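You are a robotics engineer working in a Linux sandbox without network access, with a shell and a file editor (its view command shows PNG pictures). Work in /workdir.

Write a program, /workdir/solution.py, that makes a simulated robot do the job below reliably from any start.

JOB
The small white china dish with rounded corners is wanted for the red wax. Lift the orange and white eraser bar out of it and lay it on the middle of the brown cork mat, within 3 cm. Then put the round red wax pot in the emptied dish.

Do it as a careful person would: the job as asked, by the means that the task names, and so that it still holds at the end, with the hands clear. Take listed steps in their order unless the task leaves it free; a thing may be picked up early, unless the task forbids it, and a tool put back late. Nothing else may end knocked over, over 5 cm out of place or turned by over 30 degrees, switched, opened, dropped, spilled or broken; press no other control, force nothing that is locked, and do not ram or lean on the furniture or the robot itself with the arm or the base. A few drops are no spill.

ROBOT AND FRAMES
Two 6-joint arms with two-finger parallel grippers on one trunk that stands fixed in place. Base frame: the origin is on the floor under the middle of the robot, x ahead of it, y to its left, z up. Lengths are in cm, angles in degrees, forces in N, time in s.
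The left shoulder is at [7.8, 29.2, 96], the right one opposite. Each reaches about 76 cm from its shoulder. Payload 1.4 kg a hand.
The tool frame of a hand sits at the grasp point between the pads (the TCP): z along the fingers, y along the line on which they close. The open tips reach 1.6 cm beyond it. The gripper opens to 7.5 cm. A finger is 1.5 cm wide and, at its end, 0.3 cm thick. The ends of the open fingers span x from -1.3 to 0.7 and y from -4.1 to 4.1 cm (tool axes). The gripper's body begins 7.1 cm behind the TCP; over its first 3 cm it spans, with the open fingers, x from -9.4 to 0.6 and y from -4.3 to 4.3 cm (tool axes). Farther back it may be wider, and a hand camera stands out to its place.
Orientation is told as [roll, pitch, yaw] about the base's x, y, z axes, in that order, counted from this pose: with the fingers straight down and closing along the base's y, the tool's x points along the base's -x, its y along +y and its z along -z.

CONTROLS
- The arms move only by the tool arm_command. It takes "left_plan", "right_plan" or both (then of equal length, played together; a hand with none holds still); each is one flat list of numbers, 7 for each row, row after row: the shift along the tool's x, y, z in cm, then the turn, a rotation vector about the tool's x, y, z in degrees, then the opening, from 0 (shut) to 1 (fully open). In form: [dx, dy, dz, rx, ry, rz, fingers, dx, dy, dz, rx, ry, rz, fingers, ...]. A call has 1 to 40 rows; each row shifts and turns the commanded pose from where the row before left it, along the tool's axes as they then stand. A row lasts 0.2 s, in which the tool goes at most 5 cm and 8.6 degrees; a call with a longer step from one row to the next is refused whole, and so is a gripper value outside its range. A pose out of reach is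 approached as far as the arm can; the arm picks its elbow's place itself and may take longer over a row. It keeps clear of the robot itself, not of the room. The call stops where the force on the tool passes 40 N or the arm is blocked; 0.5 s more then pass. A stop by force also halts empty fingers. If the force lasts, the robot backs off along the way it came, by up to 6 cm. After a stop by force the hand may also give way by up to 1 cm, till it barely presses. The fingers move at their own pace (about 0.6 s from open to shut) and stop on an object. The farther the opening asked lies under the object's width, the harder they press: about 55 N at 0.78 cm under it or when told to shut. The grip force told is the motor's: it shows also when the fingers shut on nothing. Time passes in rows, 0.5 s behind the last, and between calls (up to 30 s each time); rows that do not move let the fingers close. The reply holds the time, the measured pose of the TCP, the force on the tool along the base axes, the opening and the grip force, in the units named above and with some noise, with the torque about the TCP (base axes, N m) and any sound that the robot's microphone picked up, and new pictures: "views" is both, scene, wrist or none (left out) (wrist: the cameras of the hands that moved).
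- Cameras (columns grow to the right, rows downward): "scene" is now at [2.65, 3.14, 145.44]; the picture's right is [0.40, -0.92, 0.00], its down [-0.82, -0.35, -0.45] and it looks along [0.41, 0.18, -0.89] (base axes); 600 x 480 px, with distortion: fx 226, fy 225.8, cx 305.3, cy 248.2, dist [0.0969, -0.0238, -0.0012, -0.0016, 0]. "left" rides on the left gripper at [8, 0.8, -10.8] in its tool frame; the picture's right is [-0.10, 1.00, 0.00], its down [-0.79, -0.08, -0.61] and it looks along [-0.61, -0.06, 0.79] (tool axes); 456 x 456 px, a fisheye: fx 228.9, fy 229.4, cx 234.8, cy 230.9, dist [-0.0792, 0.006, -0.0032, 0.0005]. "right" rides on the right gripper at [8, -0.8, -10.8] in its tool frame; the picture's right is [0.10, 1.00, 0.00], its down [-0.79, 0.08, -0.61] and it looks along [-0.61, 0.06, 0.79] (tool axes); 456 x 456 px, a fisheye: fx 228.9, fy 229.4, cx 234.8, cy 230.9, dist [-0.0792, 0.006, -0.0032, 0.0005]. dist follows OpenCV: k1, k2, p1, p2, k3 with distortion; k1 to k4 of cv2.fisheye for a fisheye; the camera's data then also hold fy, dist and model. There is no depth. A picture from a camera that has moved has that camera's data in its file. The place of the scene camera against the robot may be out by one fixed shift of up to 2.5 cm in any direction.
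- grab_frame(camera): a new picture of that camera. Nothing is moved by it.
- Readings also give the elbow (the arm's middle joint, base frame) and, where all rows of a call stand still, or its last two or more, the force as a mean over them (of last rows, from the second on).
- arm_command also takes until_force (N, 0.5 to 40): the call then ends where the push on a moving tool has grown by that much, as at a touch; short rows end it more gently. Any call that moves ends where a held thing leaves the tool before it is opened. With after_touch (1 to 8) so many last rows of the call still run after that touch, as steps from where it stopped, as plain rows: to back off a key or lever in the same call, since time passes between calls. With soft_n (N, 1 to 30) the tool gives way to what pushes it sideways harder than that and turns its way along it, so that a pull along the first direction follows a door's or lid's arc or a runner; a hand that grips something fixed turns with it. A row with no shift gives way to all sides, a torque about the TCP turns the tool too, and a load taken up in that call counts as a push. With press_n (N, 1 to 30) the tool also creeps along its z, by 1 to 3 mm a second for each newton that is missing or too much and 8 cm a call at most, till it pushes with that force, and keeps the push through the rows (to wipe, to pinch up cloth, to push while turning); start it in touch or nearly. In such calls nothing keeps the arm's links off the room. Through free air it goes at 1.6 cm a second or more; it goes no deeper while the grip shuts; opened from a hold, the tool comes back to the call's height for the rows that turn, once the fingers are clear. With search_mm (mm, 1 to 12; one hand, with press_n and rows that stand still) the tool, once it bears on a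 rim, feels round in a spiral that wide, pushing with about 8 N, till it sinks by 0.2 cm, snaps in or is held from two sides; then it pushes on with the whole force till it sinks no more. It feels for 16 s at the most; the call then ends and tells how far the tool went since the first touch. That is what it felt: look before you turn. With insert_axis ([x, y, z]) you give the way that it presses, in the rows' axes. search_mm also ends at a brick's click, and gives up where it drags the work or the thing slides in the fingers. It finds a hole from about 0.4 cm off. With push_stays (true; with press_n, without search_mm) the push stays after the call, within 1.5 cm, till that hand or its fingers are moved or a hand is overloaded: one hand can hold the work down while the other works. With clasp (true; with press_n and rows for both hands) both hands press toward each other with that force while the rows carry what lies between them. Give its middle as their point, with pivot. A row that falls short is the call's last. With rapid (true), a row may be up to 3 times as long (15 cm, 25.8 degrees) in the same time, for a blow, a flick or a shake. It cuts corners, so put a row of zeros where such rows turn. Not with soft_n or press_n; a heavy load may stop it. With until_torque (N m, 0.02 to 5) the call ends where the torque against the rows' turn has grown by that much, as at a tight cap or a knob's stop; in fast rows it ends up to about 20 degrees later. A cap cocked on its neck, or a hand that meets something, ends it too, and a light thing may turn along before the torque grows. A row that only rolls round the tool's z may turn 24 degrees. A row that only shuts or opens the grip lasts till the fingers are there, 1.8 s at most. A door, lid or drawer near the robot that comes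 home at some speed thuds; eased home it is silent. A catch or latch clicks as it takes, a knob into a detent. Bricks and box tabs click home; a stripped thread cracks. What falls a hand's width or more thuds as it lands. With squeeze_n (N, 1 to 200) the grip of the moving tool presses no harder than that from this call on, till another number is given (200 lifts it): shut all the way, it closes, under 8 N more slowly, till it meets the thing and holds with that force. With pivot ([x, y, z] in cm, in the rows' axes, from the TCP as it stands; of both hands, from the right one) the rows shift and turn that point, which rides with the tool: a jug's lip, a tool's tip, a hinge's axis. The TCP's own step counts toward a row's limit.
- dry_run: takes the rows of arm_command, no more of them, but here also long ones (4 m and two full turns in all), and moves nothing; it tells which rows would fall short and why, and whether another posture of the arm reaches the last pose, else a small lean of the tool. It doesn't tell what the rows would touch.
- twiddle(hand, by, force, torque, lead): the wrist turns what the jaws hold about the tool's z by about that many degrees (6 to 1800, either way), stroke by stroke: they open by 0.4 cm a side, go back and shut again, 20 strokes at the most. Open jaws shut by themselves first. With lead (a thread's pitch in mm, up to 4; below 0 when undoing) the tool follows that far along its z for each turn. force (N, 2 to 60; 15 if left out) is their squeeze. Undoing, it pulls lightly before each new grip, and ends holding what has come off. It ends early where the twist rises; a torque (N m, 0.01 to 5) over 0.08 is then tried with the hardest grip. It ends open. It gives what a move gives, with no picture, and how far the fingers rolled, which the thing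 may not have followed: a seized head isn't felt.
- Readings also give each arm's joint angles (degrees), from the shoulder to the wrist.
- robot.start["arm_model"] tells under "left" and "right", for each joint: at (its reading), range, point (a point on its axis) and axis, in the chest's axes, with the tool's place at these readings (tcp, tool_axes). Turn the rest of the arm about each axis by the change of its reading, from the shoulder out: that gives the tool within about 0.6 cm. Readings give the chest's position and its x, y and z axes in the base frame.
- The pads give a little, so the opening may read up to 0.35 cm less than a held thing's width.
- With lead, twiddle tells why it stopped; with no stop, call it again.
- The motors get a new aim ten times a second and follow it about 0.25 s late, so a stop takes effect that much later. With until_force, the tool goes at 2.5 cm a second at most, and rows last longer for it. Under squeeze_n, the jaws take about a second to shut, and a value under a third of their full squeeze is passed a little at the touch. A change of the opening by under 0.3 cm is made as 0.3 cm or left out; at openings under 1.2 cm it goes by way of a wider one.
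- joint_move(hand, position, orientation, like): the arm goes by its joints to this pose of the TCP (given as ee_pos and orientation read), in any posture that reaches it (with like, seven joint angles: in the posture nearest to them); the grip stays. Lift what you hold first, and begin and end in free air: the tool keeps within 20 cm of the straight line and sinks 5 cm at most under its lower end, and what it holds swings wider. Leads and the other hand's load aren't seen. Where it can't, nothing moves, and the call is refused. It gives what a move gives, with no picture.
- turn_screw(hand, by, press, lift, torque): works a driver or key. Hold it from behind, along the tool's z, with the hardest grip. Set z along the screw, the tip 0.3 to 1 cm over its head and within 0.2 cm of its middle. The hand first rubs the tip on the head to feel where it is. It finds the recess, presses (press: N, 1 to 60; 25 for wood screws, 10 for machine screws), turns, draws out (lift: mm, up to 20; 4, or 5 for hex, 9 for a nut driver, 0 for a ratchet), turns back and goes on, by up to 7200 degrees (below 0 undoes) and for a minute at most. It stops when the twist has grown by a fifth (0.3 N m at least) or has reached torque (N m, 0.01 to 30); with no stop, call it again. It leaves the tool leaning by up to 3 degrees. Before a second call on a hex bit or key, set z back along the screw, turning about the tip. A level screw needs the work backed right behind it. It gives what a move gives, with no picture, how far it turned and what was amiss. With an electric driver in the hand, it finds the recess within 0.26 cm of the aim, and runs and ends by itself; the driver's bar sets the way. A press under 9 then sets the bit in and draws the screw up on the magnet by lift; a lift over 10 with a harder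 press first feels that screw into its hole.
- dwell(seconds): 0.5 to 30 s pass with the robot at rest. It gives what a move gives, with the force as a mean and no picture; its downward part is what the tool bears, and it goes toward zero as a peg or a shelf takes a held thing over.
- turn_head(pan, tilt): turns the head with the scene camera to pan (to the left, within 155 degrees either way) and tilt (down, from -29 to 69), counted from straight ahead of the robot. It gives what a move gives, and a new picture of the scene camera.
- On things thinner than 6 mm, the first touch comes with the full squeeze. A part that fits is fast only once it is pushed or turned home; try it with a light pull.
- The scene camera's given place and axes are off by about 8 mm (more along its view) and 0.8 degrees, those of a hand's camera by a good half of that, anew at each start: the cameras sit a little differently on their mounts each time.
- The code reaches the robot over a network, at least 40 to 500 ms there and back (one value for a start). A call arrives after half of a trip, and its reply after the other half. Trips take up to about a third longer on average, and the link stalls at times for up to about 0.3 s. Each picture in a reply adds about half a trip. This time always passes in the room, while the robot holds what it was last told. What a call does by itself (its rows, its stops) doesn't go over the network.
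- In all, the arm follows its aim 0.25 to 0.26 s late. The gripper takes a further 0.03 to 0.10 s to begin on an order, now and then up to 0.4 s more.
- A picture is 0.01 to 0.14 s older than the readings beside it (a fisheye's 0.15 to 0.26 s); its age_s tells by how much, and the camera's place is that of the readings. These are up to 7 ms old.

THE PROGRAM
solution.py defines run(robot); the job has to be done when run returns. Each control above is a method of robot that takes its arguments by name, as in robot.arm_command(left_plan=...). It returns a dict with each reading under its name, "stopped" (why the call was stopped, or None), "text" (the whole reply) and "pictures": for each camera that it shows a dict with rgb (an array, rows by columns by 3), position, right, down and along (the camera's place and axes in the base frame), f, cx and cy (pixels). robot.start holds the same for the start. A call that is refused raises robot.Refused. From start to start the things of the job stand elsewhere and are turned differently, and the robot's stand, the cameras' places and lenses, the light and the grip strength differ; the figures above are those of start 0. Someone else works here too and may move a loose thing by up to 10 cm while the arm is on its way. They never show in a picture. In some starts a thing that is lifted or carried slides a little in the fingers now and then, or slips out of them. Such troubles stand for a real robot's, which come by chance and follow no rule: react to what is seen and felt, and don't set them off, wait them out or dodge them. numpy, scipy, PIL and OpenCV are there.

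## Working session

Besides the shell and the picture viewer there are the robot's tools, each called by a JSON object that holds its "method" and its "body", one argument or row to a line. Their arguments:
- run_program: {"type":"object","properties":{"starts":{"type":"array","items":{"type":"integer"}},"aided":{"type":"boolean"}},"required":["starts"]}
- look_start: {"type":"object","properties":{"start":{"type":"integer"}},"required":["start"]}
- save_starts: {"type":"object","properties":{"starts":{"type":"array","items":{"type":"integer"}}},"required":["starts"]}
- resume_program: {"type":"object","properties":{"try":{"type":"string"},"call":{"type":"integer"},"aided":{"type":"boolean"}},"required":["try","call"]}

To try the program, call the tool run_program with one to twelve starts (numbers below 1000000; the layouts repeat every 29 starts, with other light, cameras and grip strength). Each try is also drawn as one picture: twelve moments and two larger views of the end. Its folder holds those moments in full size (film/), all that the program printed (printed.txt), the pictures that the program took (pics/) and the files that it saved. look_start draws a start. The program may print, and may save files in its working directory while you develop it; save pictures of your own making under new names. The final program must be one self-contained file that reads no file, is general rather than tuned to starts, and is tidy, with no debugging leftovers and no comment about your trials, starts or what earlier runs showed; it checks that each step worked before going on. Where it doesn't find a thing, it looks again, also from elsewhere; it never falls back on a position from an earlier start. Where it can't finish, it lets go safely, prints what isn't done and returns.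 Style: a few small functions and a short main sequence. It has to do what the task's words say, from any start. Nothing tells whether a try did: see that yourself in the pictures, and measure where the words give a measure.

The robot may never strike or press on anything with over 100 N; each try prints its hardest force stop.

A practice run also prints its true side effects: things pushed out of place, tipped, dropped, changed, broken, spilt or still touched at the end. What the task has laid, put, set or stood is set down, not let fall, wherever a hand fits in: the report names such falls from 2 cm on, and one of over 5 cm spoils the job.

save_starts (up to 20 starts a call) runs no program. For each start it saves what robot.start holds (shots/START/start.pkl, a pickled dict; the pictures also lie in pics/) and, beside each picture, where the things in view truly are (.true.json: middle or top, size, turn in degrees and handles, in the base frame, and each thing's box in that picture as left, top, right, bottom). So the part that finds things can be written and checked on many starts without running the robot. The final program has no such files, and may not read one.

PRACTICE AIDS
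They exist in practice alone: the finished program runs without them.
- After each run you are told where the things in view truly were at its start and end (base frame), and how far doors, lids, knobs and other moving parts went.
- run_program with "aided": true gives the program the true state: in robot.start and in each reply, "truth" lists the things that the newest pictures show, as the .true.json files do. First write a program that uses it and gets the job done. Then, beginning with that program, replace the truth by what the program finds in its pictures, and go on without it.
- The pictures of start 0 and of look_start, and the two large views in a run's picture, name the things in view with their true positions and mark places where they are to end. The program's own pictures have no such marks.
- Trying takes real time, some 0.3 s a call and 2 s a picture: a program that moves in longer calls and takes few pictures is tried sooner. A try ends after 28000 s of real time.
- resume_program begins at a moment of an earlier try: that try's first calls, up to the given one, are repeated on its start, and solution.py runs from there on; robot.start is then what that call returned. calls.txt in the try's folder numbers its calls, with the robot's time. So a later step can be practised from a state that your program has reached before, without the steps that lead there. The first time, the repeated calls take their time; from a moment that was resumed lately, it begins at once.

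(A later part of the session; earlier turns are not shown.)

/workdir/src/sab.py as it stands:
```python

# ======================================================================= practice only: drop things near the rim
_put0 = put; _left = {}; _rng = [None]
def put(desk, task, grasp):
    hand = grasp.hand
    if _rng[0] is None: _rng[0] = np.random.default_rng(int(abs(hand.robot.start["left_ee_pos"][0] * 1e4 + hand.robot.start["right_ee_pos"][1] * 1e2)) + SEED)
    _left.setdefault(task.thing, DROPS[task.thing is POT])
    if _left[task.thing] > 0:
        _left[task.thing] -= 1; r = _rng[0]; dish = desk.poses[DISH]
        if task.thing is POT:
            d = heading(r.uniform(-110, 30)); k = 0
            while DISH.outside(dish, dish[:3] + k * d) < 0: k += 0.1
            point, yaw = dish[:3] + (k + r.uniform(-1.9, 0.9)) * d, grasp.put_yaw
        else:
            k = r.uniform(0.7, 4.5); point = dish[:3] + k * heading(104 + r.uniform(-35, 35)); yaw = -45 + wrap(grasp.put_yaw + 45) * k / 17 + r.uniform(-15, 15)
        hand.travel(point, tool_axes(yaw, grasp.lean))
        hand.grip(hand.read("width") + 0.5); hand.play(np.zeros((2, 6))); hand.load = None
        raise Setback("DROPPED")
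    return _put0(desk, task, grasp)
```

{"method": "run_program", "body": {
  "starts": [25,26,27,28,20,19],
  "aided": true
}}

```text
start 25: the program ran to its end; ended at 377 s after 280 calls; force stops 0; side effects: wax tin red tipped; picture: runs/010_start25/film.png
truly, at the start (base frame, cm): eraser middle [44.9, -8.8, 77.0], turned -45.0 degrees; cork piercing mat top [40.7, 8.1, 76.6], turned -47.0 degrees; sealed wax pot middle [61.7, -12.4, 76.9], turned 115.0 degrees; paint palette top [44.9, -8.8, 76.4], turned -45.0 degrees; cork piercing mat middle [40.7, 8.1, 76.3], turned -45.0 degrees; china paint palette middle [44.9, -8.8, 77.0], turned -45.0 degrees; box front flap middle [61.4, 4.0, 78.4], turned to 12.0 degrees (shut 90.0, open 0.0); box bottom flap middle [65.8, 8.2, 76.7], turned to 6.7 degrees (shut 90.0, open 0.0); spray bottle cap middle [62.1, 37.7, 86.6], turned 105.0 degrees; box cover middle [70.4, 12.6, 76.5], turned -47.0 degrees; small spray bottle middle [62.1, 37.7, 81.0], turned 105.0 degrees; gift card blank middle [35.4, 50.0, 76.0], turned -41.0 degrees; wet wipe pack middle [54.4, 44.3, 77.0]
truly, at the end (base frame, cm): eraser middle [40.5, 8.1, 77.2], turned 45.0 degrees; cork piercing mat top [40.7, 8.1, 76.6], turned -47.0 degrees; sealed wax pot middle [47.2, -14.7, 78.1], turned -168.0 degrees; paint palette top [44.9, -8.8, 76.4], turned -45.0 degrees; gift card blank middle [35.4, 50.0, 76.0], turned -41.0 degrees; gift card blank middle [30.3, 54.5, 76.0], turned -44.0 degrees; gift card blank middle [25.8, 59.6, 76.0], turned -48.0 degrees; ink mixing tile middle [42.8, 60.5, 76.3], turned -43.0 degrees; wet wipe pack middle [54.4, 44.3, 77.0]; gift card blank middle [20.7, 64.1, 76.0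], turned -43.0 degrees; spray bottle cap middle [62.1, 37.7, 86.6], turned 105.0 degrees; spray button middle [62.1, 37.7, 86.8], slid to -0.0 (shut 0.0, open 0.6); paper scrap middle [56.4, 36.8, 76.1], its own corners [[55.3, 36.6, 76.3], [56.4, 35.8, 76.1], [57.4, 37.1, 76.2], [56.3, 37.9, 76.1]], 100% lying open; small spray bottle middle [62.1, 37.7, 81.0], turned 105.0 degrees; greeting card front middle [32.1, 71.8, 78.1], turned to 32.0 degrees (shut 0.0, open 180.0); folded greeting card middle [32.5, 71.4, 76.0], turned -42.0 degrees
truly, parts that move: box front flap turns from 90 (shut) to 0 (open) degrees: 12 at the start, 12 to 12 on the way, 12 at the end; box bottom flap turns from 90 (shut) to 0 (open) degrees: 6.7 at the start, 6.7 to 6.7 on the way, 6.7 at the end; greeting card front turns from 0 (shut) to 180 (open) degrees: 32 at the start, 32 to 32 on the way, 32 at the end; box top flap turns from 90 (shut) to 0 (open) degrees: 22 at the start, 22 to 22 on the way, 22 at the end; flowered closing flap turns from 90 (shut) to 0 (open) degrees: 57 at the start, 57 to 57 on the way, 57 at the end; spray button slides from 0 (shut) to 6 (open) mm: -0 at the start, -0 to -0 on the way, -0 at the end
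Trying again: DROPPED.
Trying again: DROPPED.
Trying again: DROPPED.
Trying again: DROPPED.
Trying again: the wax pot is not in sight.
Trying again: the wax pot is not in sight.
Trying again: the wax pot is not in sight.
Trying again: the wax pot is not in sight.
Trying again: the wax pot is not in sight.
Trying again: the wax pot is not in sight.
Trying again: the wax pot is not in sight.
Trying again: the wax pot is not in sight.
Trying again: the wax pot is not in sight.
Trying again: the wax pot is not in sight.
Stopped: no try with the wax pot worked. Not done: the wax pot is not in the dish.

start 26: the program ran to its end; ended at 393 s after 315 calls; force stops 0; side effects: wax tin red tipped; picture: runs/010_start26/film.png
truly, at the start (base frame, cm): eraser middle [44.9, -1.8, 77.0], turned -45.0 degrees; cork piercing mat top [40.7, 15.2, 76.6], turned -47.0 degrees; sealed wax pot middle [44.4, -16.3, 76.9], turned -44.0 degrees; paint palette top [44.9, -1.8, 76.4], turned -45.0 degrees; cork piercing mat middle [40.7, 15.2, 76.3], turned -45.0 degrees; china paint palette middle [44.9, -1.8, 77.0], turned -45.0 degrees; box front flap middle [61.4, 11.1, 78.4], turned to 12.0 degrees (shut 90.0, open 0.0); box bottom flap middle [65.8, 15.3, 76.7], turned to 6.7 degrees (shut 90.0, open 0.0); box cover middle [70.4, 19.6, 76.5], turned -47.0 degrees; spray bottle cap middle [62.1, 44.8, 86.6], turned 105.0 degrees; spray button middle [62.1, 44.8, 86.8], slid to -0.0 (shut 0.0, open 0.6); small spray bottle middle [62.1, 44.8, 81.0], turned 105.0 degrees; cutting mat middle [74.2, 17.7, 76.1], turned -45.0 degrees; wet wipe pack middle [54.4, 51.4, 77.0]; desk pad middle [75.5, 17.7, 76.3], turned -46.0 degrees; box top flap middle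 [74.9, 23.9, 77.1], turned to 22.0 degrees (shut 90.0, open 0.0)
truly, at the end (base frame, cm): eraser middle [40.6, 15.4, 77.2], turned -44.0 degrees; cork piercing mat top [40.7, 15.2, 76.6], turned -47.0 degrees; sealed wax pot middle [48.0, 4.8, 76.9], turned -67.0 degrees; paint palette top [44.7, -1.6, 76.4], turned -45.0 degrees; gift card blank middle [35.4, 57.1, 76.0], turned -41.0 degrees; gift card blank middle [30.3, 61.6, 76.0], turned -44.0 degrees; cork piercing mat middle [40.7, 15.2, 76.3], turned -45.0 degrees; wet wipe pack middle [54.4, 51.4, 77.0]; paper scrap middle [56.4, 43.9, 76.1], its own corners [[55.3, 43.7, 76.3], [56.4, 42.9, 76.1], [57.4, 44.1, 76.2], [56.3, 45.0, 76.1]], 100% lying open; spray bottle cap middle [62.1, 44.8, 86.6], turned 105.0 degrees; spray button middle [62.1, 44.8, 86.8], slid to -0.0 (shut 0.0, open 0.6); ink mixing tile middle [42.8, 67.5, 76.3], turned -43.0 degrees; small spray bottle middle [62.1, 44.8, 81.0], turned 105.0 degrees; word sticker middle [63.5, 53.1, 77.4], turned -64.0 degrees; word sticker middle [65.3, 49.2, 77.3], turned -64.0 degrees; word sticker middle [66.3, 53.7, 79.0], turned -64.0 degrees
truly, parts that move: box front flap turns from 90 (shut) to 0 (open) degrees: 12 at the start, 12 to 12 on the way, 12 at the end; box bottom flap turns from 90 (shut) to 0 (open) degrees: 6.7 at the start, 6.7 to 6.7 on the way, 6.7 at the end; spray button slides from 0 (shut) to 6 (open) mm: -0 at the start, -0 to -0 on the way, -0 at the end; box top flap turns from 90 (shut) to 0 (open) degrees: 22 at the start, 22 to 22 on the way, 22 at the end; greeting card front turns from 0 (shut) to 180 (open) degrees: 32 at the start, 32 to 32 on the way, 32 at the end; flowered closing flap turns from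 90 (shut) to 0 (open) degrees: 57 at the start, 57 to 57 on the way, 57 at the end
Trying again: DROPPED.
Trying again: DROPPED.
Trying again: DROPPED.
Trying again: DROPPED.
Trying again: the wax pot is not in sight.
Trying again: the wax pot is not in sight.
Trying again: the wax pot is not in sight.
Trying again: the wax pot is not in sight.
Trying again: the wax pot is not in sight.
Trying again: the wax pot is not in sight.
Trying again: the wax pot is not in sight.
Trying again: the wax pot is not in sight.
Trying again: the wax pot is not in sight.
Trying again: the wax pot is not in sight.
Stopped: no try with the wax pot worked. Not done: the wax pot is not in the dish.

start 27: the program ran to its end; ended at 362 s after 281 calls; force stops 0; side effects: wax tin red tipped; picture: runs/010_start27/film.png
truly, at the start (base frame, cm): eraser middle [48.4, -5.3, 77.0], turned -45.0 degrees; cork piercing mat top [44.2, 11.7, 76.6], turned -47.0 degrees; sealed wax pot middle [53.3, -11.7, 76.9], turned -122.0 degrees; paint palette top [48.4, -5.3, 76.4], turned -45.0 degrees; cork piercing mat middle [44.2, 11.7, 76.3], turned -45.0 degrees; china paint palette middle [48.4, -5.3, 77.0], turned -45.0 degrees; box front flap middle [64.9, 7.6, 78.4], turned to 12.0 degrees (shut 90.0, open 0.0); box bottom flap middle [69.3, 11.8, 76.7], turned to 6.7 degrees (shut 90.0, open 0.0); paper scrap middle [59.9, 40.4, 76.1], its own corners [[58.9, 40.2, 76.3], [60.0, 39.3, 76.1], [60.9, 40.6, 76.2], [59.8, 41.4, 76.1]], 100% lying open; spray bottle cap middle [65.6, 41.2, 86.6], turned 105.0 degrees; small spray bottle middle [65.6, 41.2, 81.0], turned 105.0 degrees; gift card blank middle [39.0, 53.5, 76.0], turned -41.0 degrees; box cover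 middle [73.9, 16.1, 76.5], turned -47.0 degrees; wet wipe pack middle [58.0, 47.8, 77.0]
truly, at the end (base frame, cm): eraser middle [44.0, 11.5, 77.2], turned 45.0 degrees; cork piercing mat top [44.2, 11.7, 76.6], turned -47.0 degrees; sealed wax pot middle [52.8, -4.3, 78.1], turned -62.0 degrees; paint palette top [48.2, -5.4, 76.4], turned -45.0 degrees; gift card blank middle [39.0, 53.5, 76.0], turned -41.0 degrees; gift card blank middle [33.9, 58.1, 76.0], turned -44.0 degrees; wet wipe pack middle [58.0, 47.8, 77.0]; cork piercing mat middle [44.2, 11.7, 76.3], turned -45.0 degrees; ink mixing tile middle [46.3, 64.0, 76.3], turned -43.0 degrees; paper scrap middle [59.9, 40.4, 76.1], its own corners [[58.9, 40.2, 76.3], [60.0, 39.3, 76.1], [60.9, 40.6, 76.2], [59.8, 41.4, 76.1]], 100% lying open; spray bottle cap middle [65.6, 41.2, 86.6], turned 105.0 degrees; small spray bottle middle [65.6, 41.2, 81.0], turned 105.0 degrees; china paint palette middle [48.2, -5.4, 77.0], turned -45.0 degrees
truly, parts that move: box front flap turns from 90 (shut) to 0 (open) degrees: 12 at the start, 12 to 12 on the way, 12 at the end; box bottom flap turns from 90 (shut) to 0 (open) degrees: 6.7 at the start, 6.7 to 6.7 on the way, 6.7 at the end; greeting card front turns from 0 (shut) to 180 (open) degrees: 32 at the start, 32 to 32 on the way, 32 at the end; box top flap turns from 90 (shut) to 0 (open) degrees: 22 at the start, 22 to 22 on the way, 22 at the end; flowered closing flap turns from 90 (shut) to 0 (open) degrees: 57 at the start, 57 to 57 on the way, 57 at the end; spray button slides from 0 (shut) to 6 (open) mm: -0 at the start, -0 to -0 on the way, -0 at the end
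Trying again: DROPPED.
Trying again: DROPPED.
Trying again: DROPPED.
Trying again: DROPPED.
Trying again: the wax pot is not in sight.
Trying again: the wax pot is not in sight.
Trying again: the wax pot is not in sight.
Trying again: the wax pot is not in sight.
Trying again: the wax pot is not in sight.
Trying again: the wax pot is not in sight.
Trying again: the wax pot is not in sight.
Trying again: the wax pot is not in sight.
Trying again: the wax pot is not in sight.
Trying again: the wax pot is not in sight.
Stopped: no try with the wax pot worked. Not done: the wax pot is not in the dish.

start 28: the program ran to its end; ended at 227 s after 203 calls; force stops 0; side effects: none; picture: runs/010_start28/film.png
truly, at the start (base frame, cm): eraser middle [48.4, -5.3, 77.0], turned -45.0 degrees; cork piercing mat top [44.2, 11.7, 76.6], turned -47.0 degrees; sealed wax pot middle [53.2, -20.4, 76.9], turned -2.0 degrees; paint palette top [48.4, -5.3, 76.4], turned -45.0 degrees; cork piercing mat middle [44.2, 11.7, 76.3], turned -45.0 degrees; china paint palette middle [48.4, -5.3, 77.0], turned -45.0 degrees; box front flap middle [64.9, 7.6, 78.4], turned to 12.0 degrees (shut 90.0, open 0.0); box bottom flap middle [69.3, 11.8, 76.7], turned to 6.7 degrees (shut 90.0, open 0.0)
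truly, at the end (base frame, cm): eraser middle [44.2, 11.6, 77.2], turned -45.0 degrees; cork piercing mat top [44.2, 11.7, 76.6], turned -47.0 degrees; sealed wax pot middle [48.9, -6.0, 77.3], turned 63.0 degrees; paint palette top [48.5, -5.3, 76.4], turned -45.0 degrees; gift card blank middle [39.0, 53.5, 76.0], turned -41.0 degrees; gift card blank middle [33.9, 58.1, 76.0], turned -44.0 degrees; gift card blank middle [29.3, 63.1, 76.0], turned -48.0 degrees; wet wipe pack middle [58.0, 47.8, 77.0]; ink mixing tile middle [46.3, 64.0, 76.3], turned -43.0 degrees; cork piercing mat middle [44.2, 11.7, 76.3], turned -45.0 degrees; spray bottle cap middle [65.6, 41.2, 86.6], turned 105.0 degrees; small spray bottle middle [65.6, 41.2, 81.0], turned 105.0 degrees; word sticker middle [67.0, 49.5, 77.4], turned -64.0 degrees
truly, parts that move: box front flap turns from 90 (shut) to 0 (open) degrees: 12 at the start, 12 to 12 on the way, 12 at the end; box bottom flap turns from 90 (shut) to 0 (open) degrees: 6.7 at the start, 6.7 to 6.7 on the way, 6.7 at the end; spray button slides from 0 (shut) to 6 (open) mm: -0 at the start, -0 to -0 on the way, -0 at the end; greeting card front turns from 0 (shut) to 180 (open) degrees: 32 at the start, 32 to 32 on the way, 32 at the end; box top flap turns from 90 (shut) to 0 (open) degrees: 22 at the start, 22 to 22 on the way, 22 at the end; flowered closing flap turns from 90 (shut) to 0 (open) degrees: 57 at the start, 57 to 57 on the way, 57 at the end
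Trying again: DROPPED.
Trying again: DROPPED.
Trying again: DROPPED.
Trying again: DROPPED.
Trying again: the right hand was stopped: stopped in row 2 (right hand): the held thing left the tool; the commanded pose is now the measured one.

start 20: the program ran to its end; ended at 472 s after 308 calls; force stops 0; side effects: wax tin red tipped; picture: runs/010_start20/film.png
truly, at the start (base frame, cm): eraser middle [48.4, -5.3, 77.0], turned -45.0 degrees; cork piercing mat top [44.2, 11.7, 76.6], turned -47.0 degrees; sealed wax pot middle [57.1, -25.2, 76.9], turned 127.0 degrees; paint palette top [48.4, -5.3, 76.4], turned -45.0 degrees; cork piercing mat middle [44.2, 11.7, 76.3], turned -45.0 degrees; china paint palette middle [48.4, -5.3, 77.0], turned -45.0 degrees; box front flap middle [64.9, 7.6, 78.4], turned to 12.0 degrees (shut 90.0, open 0.0); box bottom flap middle [69.3, 11.8, 76.7], turned to 6.7 degrees (shut 90.0, open 0.0); spray bottle cap middle [65.6, 41.2, 86.6], turned 105.0 degrees; box cover middle [73.9, 16.1, 76.5], turned -47.0 degrees; small spray bottle middle [65.6, 41.2, 81.0], turned 105.0 degrees; wet wipe pack middle [58.0, 47.8, 77.0]; gift card blank middle [39.0, 53.5, 76.0], turned -41.0 degrees; cutting mat middle [77.8, 14.1, 76.1], turned -45.0 degrees
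truly, at the end (base frame, cm): eraser middle [43.9, 11.8, 77.2], turned -45.0 degrees; cork piercing mat top [44.2, 11.7, 76.6], turned -47.0 degrees; sealed wax pot middle [48.3, -3.6, 78.5], turned 96.0 degrees; paint palette top [48.4, -5.3, 76.4], turned -46.0 degrees; gift card blank middle [39.0, 53.5, 76.0], turned -41.0 degrees; gift card blank middle [33.9, 58.1, 76.0], turned -44.0 degrees; gift card blank middle [29.3, 63.1, 76.0], turned -48.0 degrees; gift card blank middle [24.3, 67.7, 76.0], turned -43.0 degrees; wet wipe pack middle [58.0, 47.8, 77.0]; ink mixing tile middle [46.3, 64.0, 76.3], turned -43.0 degrees; cork piercing mat middle [44.2, 11.7, 76.3], turned -45.0 degrees; spray bottle cap middle [65.6, 41.2, 86.6], turned 105.0 degrees; small spray bottle middle [65.6, 41.2, 81.0], turned 105.0 degrees; greeting card front middle [35.6, 75.3, 78.1], turned to 32.0 degrees (shut 0.0, open 180.0); folded greeting card middle [36.1, 75.0, 76.0], turned -42.0 degrees; china paint palette middle [48.4, -5.3, 77.0], turned -46.0 degrees
truly, parts that move: box front flap turns from 90 (shut) to 0 (open) degrees: 12 at the start, 12 to 12 on the way, 12 at the end; box bottom flap turns from 90 (shut) to 0 (open) degrees: 6.7 at the start, 6.7 to 6.7 on the way, 6.7 at the end; greeting card front turns from 0 (shut) to 180 (open) degrees: 32 at the start, 32 to 32 on the way, 32 at the end; box top flap turns from 90 (shut) to 0 (open) degrees: 22 at the start, 22 to 22 on the way, 22 at the end; spray button slides from 0 (shut) to 6 (open) mm: -0 at the start, -0 to -0 on the way, -0 at the end; flowered closing flap turns from 90 (shut) to 0 (open) degrees: 57 at the start, 57 to 57 on the way, 57 at the end
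Trying again: DROPPED.
Trying again: DROPPED.
Trying again: DROPPED.
Trying again: DROPPED.
Trying again: DROPPED.
Trying again: the wax pot is not in sight.
Trying again: the wax pot is not in sight.
Trying again: the wax pot is not in sight.
Trying again: the wax pot is not in sight.
Trying again: the wax pot is not in sight.
Trying again: the wax pot is not in sight.
Trying again: the wax pot is not in sight.
Trying again: the wax pot is not in sight.
Trying again: the wax pot is not in sight.
Stopped: no try with the wax pot worked. Not done: the wax pot is not in the dish.

start 19: the program ran to its end; ended at 260 s after 223 calls; force stops 0; side effects: none; picture: runs/010_start19/film.png
truly, at the start (base frame, cm): eraser middle [52.0, -8.8, 77.0], turned -45.0 degrees; cork piercing mat top [47.7, 8.1, 76.6], turned -47.0 degrees; sealed wax pot middle [61.8, -18.5, 76.9], turned -165.0 degrees; paint palette top [52.0, -8.8, 76.4], turned -45.0 degrees; cork piercing mat middle [47.7, 8.1, 76.3], turned -45.0 degrees; china paint palette middle [52.0, -8.8, 77.0], turned -45.0 degrees; box front flap middle [68.4, 4.0, 78.4], turned to 12.0 degrees (shut 90.0, open 0.0); gift card blank middle [42.5, 50.0, 76.0], turned -41.0 degrees
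truly, at the end (base frame, cm): eraser middle [47.4, 7.9, 77.2], turned -136.0 degrees; cork piercing mat top [47.7, 8.1, 76.6], turned -47.0 degrees; sealed wax pot middle [52.7, -8.8, 77.3], turned -135.0 degrees; paint palette top [52.0, -8.9, 76.4], turned -45.0 degrees; gift card blank middle [42.5, 50.0, 76.0], turned -41.0 degrees; gift card blank middle [37.4, 54.5, 76.0], turned -44.0 degrees; gift card blank middle [32.9, 59.6, 76.0], turned -48.0 degrees; gift card blank middle [27.8, 64.1, 76.0], turned -43.0 degrees; ink mixing tile middle [49.9, 60.5, 76.3], turned -43.0 degrees; wet wipe pack middle [61.5, 44.3, 77.0]; greeting card front middle [39.2, 71.8, 78.1], turned to 32.0 degrees (shut 0.0, open 180.0); folded greeting card middle [39.6, 71.4, 76.0], turned -42.0 degrees; cork piercing mat middle [47.7, 8.1, 76.3], turned -45.0 degrees; spray bottle cap middle [69.1, 37.7, 86.6], turned 105.0 degrees; china paint palette middle [52.0, -8.9, 77.0], turned -45.0 degrees; small spray bottle middle [69.1, 37.7, 81.0], turned 105.0 degrees
truly, parts that move: box front flap turns from 90 (shut) to 0 (open) degrees: 12 at the start, 12 to 12 on the way, 12 at the end; greeting card front turns from 0 (shut) to 180 (open) degrees: 32 at the start, 32 to 32 on the way, 32 at the end; box bottom flap turns from 90 (shut) to 0 (open) degrees: 6.7 at the start, 6.7 to 6.7 on the way, 6.7 at the end; box top flap turns from 90 (shut) to 0 (open) degrees: 22 at the start, 22 to 22 on the way, 22 at the end; spray button slides from 0 (shut) to 6 (open) mm: -0 at the start, -0 to -0 on the way, -0 at the end; flowered closing flap turns from 90 (shut) to 0 (open) degrees: 57 at the start, 57 to 57 on the way, 57 at the end
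Trying again: DROPPED.
Trying again: DROPPED.
Trying again: DROPPED.
Trying again: DROPPED.
```

```bash
cd /workdir && cat build.sh && cat src/p1.py
```

```text
#!/bin/sh
cd /workdir
if [ "$1" = final ]; then cat src/p1.py src/p2.py > solution.py
elif [ "$1" = sab ]; then (cat src/p1.py; sed 's/for _ in range(8):/for _ in range(11):/' src/p2.py; echo "SEED, DROPS = $2, ($3, $4)"; cat src/sab.py src/dev.py) > solution.py
else cat src/p1.py src/p2.py src/dev.py > solution.py; fi
python -m py_compile solution.py && wc -l solution.py
"""Move the eraser from the china dish to the middle of the cork mat, then put the wax pot in the dish.

Things are found as colour patches and then measured by fitting their known outlines to the edges in
the picture. The same fit tells how far the hand is off its readings in height and tilt, so every
approach is steered by what the hand's own camera sees. Lengths are in cm, angles in degrees.
A thing's pose is [x, y, z, yaw, pitch, roll], taken at the middle of its underside.
"""
from collections import namedtuple
from itertools import cycle, islice, product

import cv2
import numpy as np
from scipy.spatial.transform import Rotation

DESK = 76.0
UP = np.array([0.0, 0.0, 1.0])
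WORK_AREA = np.array([[22.0, -48.0], [78.0, 38.0]])


class Setback(Exception):
    """A step did not work; it may be tried again."""


# ---------------------------------------------------------------- geometry

def turn(vector):
    return Rotation.from_rotvec(vector, degrees=True).as_matrix()


def frame(yaw, pitch=0, roll=0):
    return Rotation.from_euler("ZYX", [yaw, pitch, roll], degrees=True).as_matrix()


def heading(yaw):
    return np.array([np.cos(np.radians(yaw)), np.sin(np.radians(yaw)), 0.0])


def wrap(angle, period=360):
    return (angle + period / 2) % period - period / 2


def apart(a, b):
    """Horizontal distance of two points or poses."""
    return float(np.hypot(a[0] - b[0], a[1] - b[1]))


def propped(pose):
    """Whether a thing leans on the rim of the dish, or lies across it."""
    return np.hypot(*pose[4:]) > 10 or pose[2] > DESK + 1.4


# ---------------------------------------------------------------- the things

WHITE, RED, ORANGE, BROWN = range(4)
HIDDEN, FAINT, BOLD = range(3)


def ring(size, radius, z, colour, far, near, shift=0.0, hollow=False):
    """Edge samples round a level rounded rectangle that has more of the colour inside (or, if hollow,
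    outside). far and near tell how well the edge shows where it faces away from or toward a camera.
    A row holds: point, normal, colour, far, near."""
    core = np.array(size) / 2 - radius
    flat = []
    for angle in np.arange(0, 360, 15):
        normal = heading(angle)[:2].round(9)
        if angle % 90:
            if radius > 0.8 and (angle % 30 == 15 or not core.any()):
                flat.append((np.sign(normal) * core + radius * normal, normal))
        else:
            side = core * np.abs(normal[::-1])
            for part in np.linspace(-0.85, 0.85, 7) if core.any() else [0]:
                flat.append(((core + radius) * normal + part * side, normal))
    sign = -1 if hollow else 1
    return np.array([[p[0] + shift, p[1], z, *(sign * n), 0, colour, far, near] for p, n in flat])


class Shape:
    """A kind of thing: a rounded block with edges to look for. Its patches are sought at the given levels
    of its colour, and turns are the yaws against a patch's sides at which it looks different."""

    def __init__(self, name, size, radius, colour, levels, turns, rings):
        self.name, self.size, self.radius = name, np.array(size), radius
        self.colour, self.levels, self.turns, self.round = colour, levels, turns, len(turns) == 1
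        edges = np.vstack(rings)
        self.points, self.normals = edges[:, :3], edges[:, 3:6]
        self.colours, self.far, self.near = edges[:, 6:].astype(int).T
        self.coloured = self.points[self.colours == colour]
        self.hull = np.vstack([ring(size[:2], radius, z, colour, BOLD, BOLD)[:, :3] for z in (0, size[2])])

    def placed(self, pose):
        axes = frame(*pose[3:])
        return self.points @ axes.T + pose[:3], self.normals @ axes.T

    def body(self, pose):
        return self.hull @ frame(*pose[3:]).T + pose[:3]

    def middle(self, pose):
        return self.body(pose).mean(axis=0)

    def agree(self, a, b, distance, angle):
        """Whether two poses of the thing look alike to within that distance and angle."""
        return apart(a, b) < distance and (self.round or abs(wrap(a[3] - b[3], 90 * len(self.turns))) < angle)

    def outside(self, pose, points):
        """Horizontal distance of the points from the thing's outline, negative within it."""
        over = np.abs((points - pose[:3]) @ frame(pose[3]))[..., :2] - self.size[:2] / 2 + self.radius
        return np.linalg.norm(over.clip(0), axis=-1) + over.max(axis=-1).clip(None, 0) - self.radius


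MAT = Shape("cork mat", (16.0, 12.0, 0.6), 1.0, BROWN, (0.2, 0.28, 0.38), (0, 90), [
    ring((16.0, 12.0), 1.0, 0.6, BROWN, BOLD, BOLD)])
DISH = Shape("dish", (7.5, 6.0, 2.0), 1.27, WHITE, (0.27, 0.37, 0.5), (0, 90), [
    ring((7.55, 6.04), 1.27, 2.0, WHITE, BOLD, FAINT),
    ring((6.91, 5.4), 0.95, 2.0, WHITE, FAINT, FAINT, hollow=True),
    ring((7.39, 5.89), 1.27, 0.4, WHITE, HIDDEN, BOLD)])
POT = Shape("wax pot", (4.3, 4.3, 1.8), 2.15, RED, (0.1, 0.2, 0.32), (0,), [
    ring((4.14, 4.14), 2.07, 1.78, RED, BOLD, FAINT),
    ring((2.4, 2.4), 1.2, 1.8, WHITE, BOLD, BOLD),
    ring((4.0, 4.0), 2.0, 0.1, RED, HIDDEN, BOLD)])
ERASER = Shape("eraser", (6.2, 2.2, 1.2), 0.0, ORANGE, (0.2, 0.32, 0.45), (0, 90, 180, 270), [
    ring((3.77, 2.25), 0.0, 1.2, ORANGE, BOLD, BOLD, shift=-1.08),
    ring((2.3, 2.2), 0.0, 1.2, WHITE, FAINT, FAINT, shift=1.95)])


# ---------------------------------------------------------------- seeing

def colour_maps(rgb):
    """For each colour: a map to find its edges in, and one, less dependent on light, for its patches."""
    r, g, b = np.moveaxis(cv2.GaussianBlur(rgb.astype(np.float32), (0, 0), 0.6), 2, 0)
    white = np.minimum(np.minimum(r, g), b)
    red = (r - g - 2 * (g - b).clip(0)).clip(0)
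    orange = np.minimum(r - g, 3 * (g - b))
    brown = np.minimum(r, 4 * (r - b))
    return (white, 3 * red, orange, brown), (white / 255, red / (r + g + 40), orange / (g + 70), brown / 255)


class View:
    """A picture with its camera. error holds how far the camera is off what is told of it: in height,
    and in tilt about the base's x and y round the pivot. certainty is that error's inverse covariance."""

    def __init__(self, picture, pivot=None, mount=0.0, error=(0, 0, 0), spread=(1.5, 0.5, 0.5)):
        self.rgb = picture["rgb"]
        self.edge_maps, self.patch_maps = colour_maps(self.rgb)
        self.position = np.array(picture["position"]) + mount
        self.axes = np.array([picture[k] for k in ("right", "down", "along")]).T
        self.lens = np.array([[picture["f"], 0, picture["cx"]], [0, picture["fy"], picture["cy"]], [0, 0, 1]])
        self.dist, self.fisheye = np.array(picture["dist"], float), picture["model"] == "fisheye"
        self.pivot = self.position if pivot is None else pivot
        self.error, self.certainty = np.array(error, float), np.diag(1 / np.square(spread))
        self.free = np.zeros(self.rgb.shape[:2], np.uint8)
        self.free[6:-6, 6:-6] = 1
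        if self.fisheye:
            radius = len(self.free) // 2
            self.free &= cv2.circle(np.zeros_like(self.free), (radius, radius), radius - 6, 1, -1)

    def camera(self, error=None):
        lift, *tilt = self.error if error is None else error
        tilted = turn([*tilt, 0])
        return self.pivot + tilted @ (self.position - self.pivot) + lift * UP, tilted @ self.axes

    def project(self, points, error=None):
        position, axes = self.camera(error)
        local = (points - position) @ axes
        local[:, 2] = local[:, 2].clip(0.1)
        model = cv2.fisheye if self.fisheye else cv2
        return model.projectPoints(local[:, None], np.zeros(3), np.zeros(3), self.lens, self.dist)[0][:, 0]

    def rays(self, pixels):
        model = cv2.fisheye if self.fisheye else cv2
        flat = model.undistortPoints(np.array(pixels, float).reshape(-1, 1, 2), self.lens, self.dist)[:, 0]
        rays = np.c_[flat, np.ones(len(flat))] @ self.camera()[1].T
        return rays / np.linalg.norm(rays, axis=1, keepdims=True)

    def onto(self, pixels, z):
        """Where the pixels' rays meet the level z."""
        position, rays = self.camera()[0], self.rays(pixels)
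        return position + rays * (z - position[2]) / rays[:, 2:].clip(None, -0.05)

    def within_range(self, point):
        """A hand's camera is trusted only near the hand, the head's over the whole work area."""
        return apart(point, self.pivot) < 18 if self.fisheye else (np.clip(point, *WORK_AREA) == point).all()

    def cover(self, corners):
        """Leave out what a convex body with these corners hides."""
        outline = cv2.convexHull(self.project(corners).round().astype(np.int32))
        cv2.polylines(cv2.fillConvexPoly(self.free, outline, 0), [outline], True, 0, 4)

    def shows(self, pixels):
        columns, rows = pixels.round().clip(0, np.array(self.free.shape[::-1]) - 1).astype(int).T
        return self.free[rows, columns] > 0

    def edges(self, points, normals, colours, error, reach):
        """Look up to reach pixels across each edge for the steepest fall of its colour.
        Gives the pixels found, the directions across and how clear each edge is (0 to 1)."""
        pixels = self.project(points, error)
        along = self.project(points + 0.02 * np.cross(UP, normals), error) - pixels
        across = along[:, ::-1] * [-1, 1] / (np.linalg.norm(along, axis=1, keepdims=True) + 1e-9)
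        steps = np.arange(-reach - 1, reach + 1.01, 0.25)
        lines = (pixels[:, None] + steps[:, None] * across[:, None]).astype(np.float32)
        values = np.zeros(lines.shape[:2], np.float32)
        for colour in set(colours):
            mine = colours == colour
            values[mine] = cv2.remap(self.edge_maps[colour], lines[mine], None, cv2.INTER_CUBIC)
        falls, steps = (values[:, :-8] - values[:, 8:]) / 2, steps[4:-4]
        best = (falls * np.exp(-0.35 * (steps / reach) ** 2)).argmax(axis=1)
        clear = ((falls[np.arange(len(best)), best] - 2) / 10).clip(0, 1)
        found = pixels + steps[best, None] * across
        return found, across, clear * ((best > 0) & (best < len(steps) - 1) & self.shows(found))


Fit = namedtuple("Fit", "score pose error certainty")
LYING = (7, 7, 0.1, 30, 0.1, 0.1)
PROPPED = (7, 7, 0.5, 30, 25, 25)
HELD = (0.05, 0.05, 0.7, 0.5, 8, 8)


def fit(view, shape, pose, slack=LYING):
    """Draw the shape onto the picture's edges, starting from the pose, which may be off by about the slack.
    The score is the share of its edges in sight that are then matched."""
    guess = np.r_[pose, view.error]
    state, prior = guess.copy(), np.diag(np.r_[1 / np.square(slack), 0, 0, 0])
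    prior[6:, 6:] = view.certainty
    prior[3, 3] += 100 * shape.round
    extent = np.ptp(view.project(shape.placed(pose)[0]), axis=0).mean()
    for share in (0.13, 0.09, 0.05, 0.03, 0.02, 0):
        reach = float(np.clip(share * extent, 1.75, 14))
        points, normals = shape.placed(state[:6])
        facing = ((view.camera(state[6:])[0] - points) * normals).sum(axis=1) > 0
        used = np.where(facing, shape.near, shape.far) >= (BOLD if share > 0.04 else FAINT)
        found, across, clear = view.edges(points[used], normals[used], shape.colours[used], state[6:], reach)

        def misses(trial):
            return ((view.project(shape.placed(trial[:6])[0][used], trial[6:]) - found) * across).sum(axis=1)

        miss = misses(state)
        slopes = np.array([misses(state + 0.01 * unit) - miss for unit in np.eye(9)]).T / 0.01
        step = np.zeros(9)
        for scale in reach * np.array([1, 0.5, 0.3, 0.3]):
            weights = clear / (1 + ((miss + slopes @ step) / scale) ** 2) / max(1, reach / 2) ** 2
            total = slopes.T @ (weights[:, None] * slopes) + prior
            step = -np.linalg.solve(total, slopes.T @ (weights * miss) + prior @ (state - guess))
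        state += step
    in_sight = view.shows(view.project(points[used], state[6:])) | (clear > 0)
    score = np.sum(clear * (np.abs(miss + slopes @ step) < 1.0)) / max(in_sight.sum(), 0.7 * used.sum())
    return Fit(score, state[:6], state[6:], np.linalg.inv(np.linalg.inv(total)[6:, 6:]))


def patches(view, shape):
    """The outlines, middles and yaws of the patches that have the shape's colour and about its size."""
    area = np.ptp(shape.coloured, axis=0)[:2].prod()
    for level in shape.levels:
        mask = (view.patch_maps[shape.colour] > level).astype(np.uint8)
        for contour in cv2.findContours(mask, cv2.RETR_LIST, cv2.CHAIN_APPROX_SIMPLE)[0]:
            outline = cv2.convexHull(contour)[:, 0]
            if cv2.contourArea(outline) >= 10:
                flat = view.onto(outline, DESK + shape.size[2])[:, :2]
                middle, sides, yaw = cv2.minAreaRect(flat.astype(np.float32))
                if view.within_range(middle) and 0.25 < np.prod(sides) / area < 2.6:
                    yield outline, middle, yaw


def candidates(view, shape):
    """Rough poses for the shape. A patch may be its top alone or take in its walls, so both are tried."""
    parts = shape.coloured[shape.coloured[:, 2] > 0.9 * shape.size[2]], shape.coloured
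    poses = []
    for (outline, middle, yaw), extra, part in product(patches(view, shape), shape.turns, parts):
        pose = np.array([*middle, DESK, yaw + extra, 0, 0])
        for _ in range(2):
            drawn = view.project(part @ frame(pose[3]).T + pose[:3])
            centres = [(pixels.min(axis=0) + pixels.max(axis=0)) / 2 for pixels in (outline, drawn)]
            pose[:3] += np.subtract(*view.onto(centres, DESK + shape.size[2]))
        if not any(shape.agree(pose, other, 0.3, 8) for other in poses):
            poses.append(pose)
    return poses


def fingertip(view, point):
    """The pixel of a dark finger's apex near the point, or None if it does not stand against something light."""
    left, top = (view.project(point[None])[0] - [24, 26]).astype(int)
    patch = view.rgb[top:top + 58, left:left + 48, 0].astype(np.float32)
    patch = cv2.GaussianBlur(cv2.resize(patch, None, fx=8, fy=8, interpolation=cv2.INTER_CUBIC), (0, 0), 3)
    dark, light = np.percentile(patch, [1, 65])
    labels = cv2.connectedComponents((patch < 0.6 * dark + 0.4 * light).astype(np.uint8))[1]
    finger = np.bincount(labels[-1], weights=labels[-1] > 0).argmax()
    rows, columns = np.nonzero(labels == finger)
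    apex = columns[rows < rows.min() + 16]
    if light - dark < 25 or rows.min() < 5 or np.ptp(apex) > 56:
        return None
    return (np.array([apex.mean(), rows.min()]) + 0.5) / 8 - 0.5 + [left, top]
```

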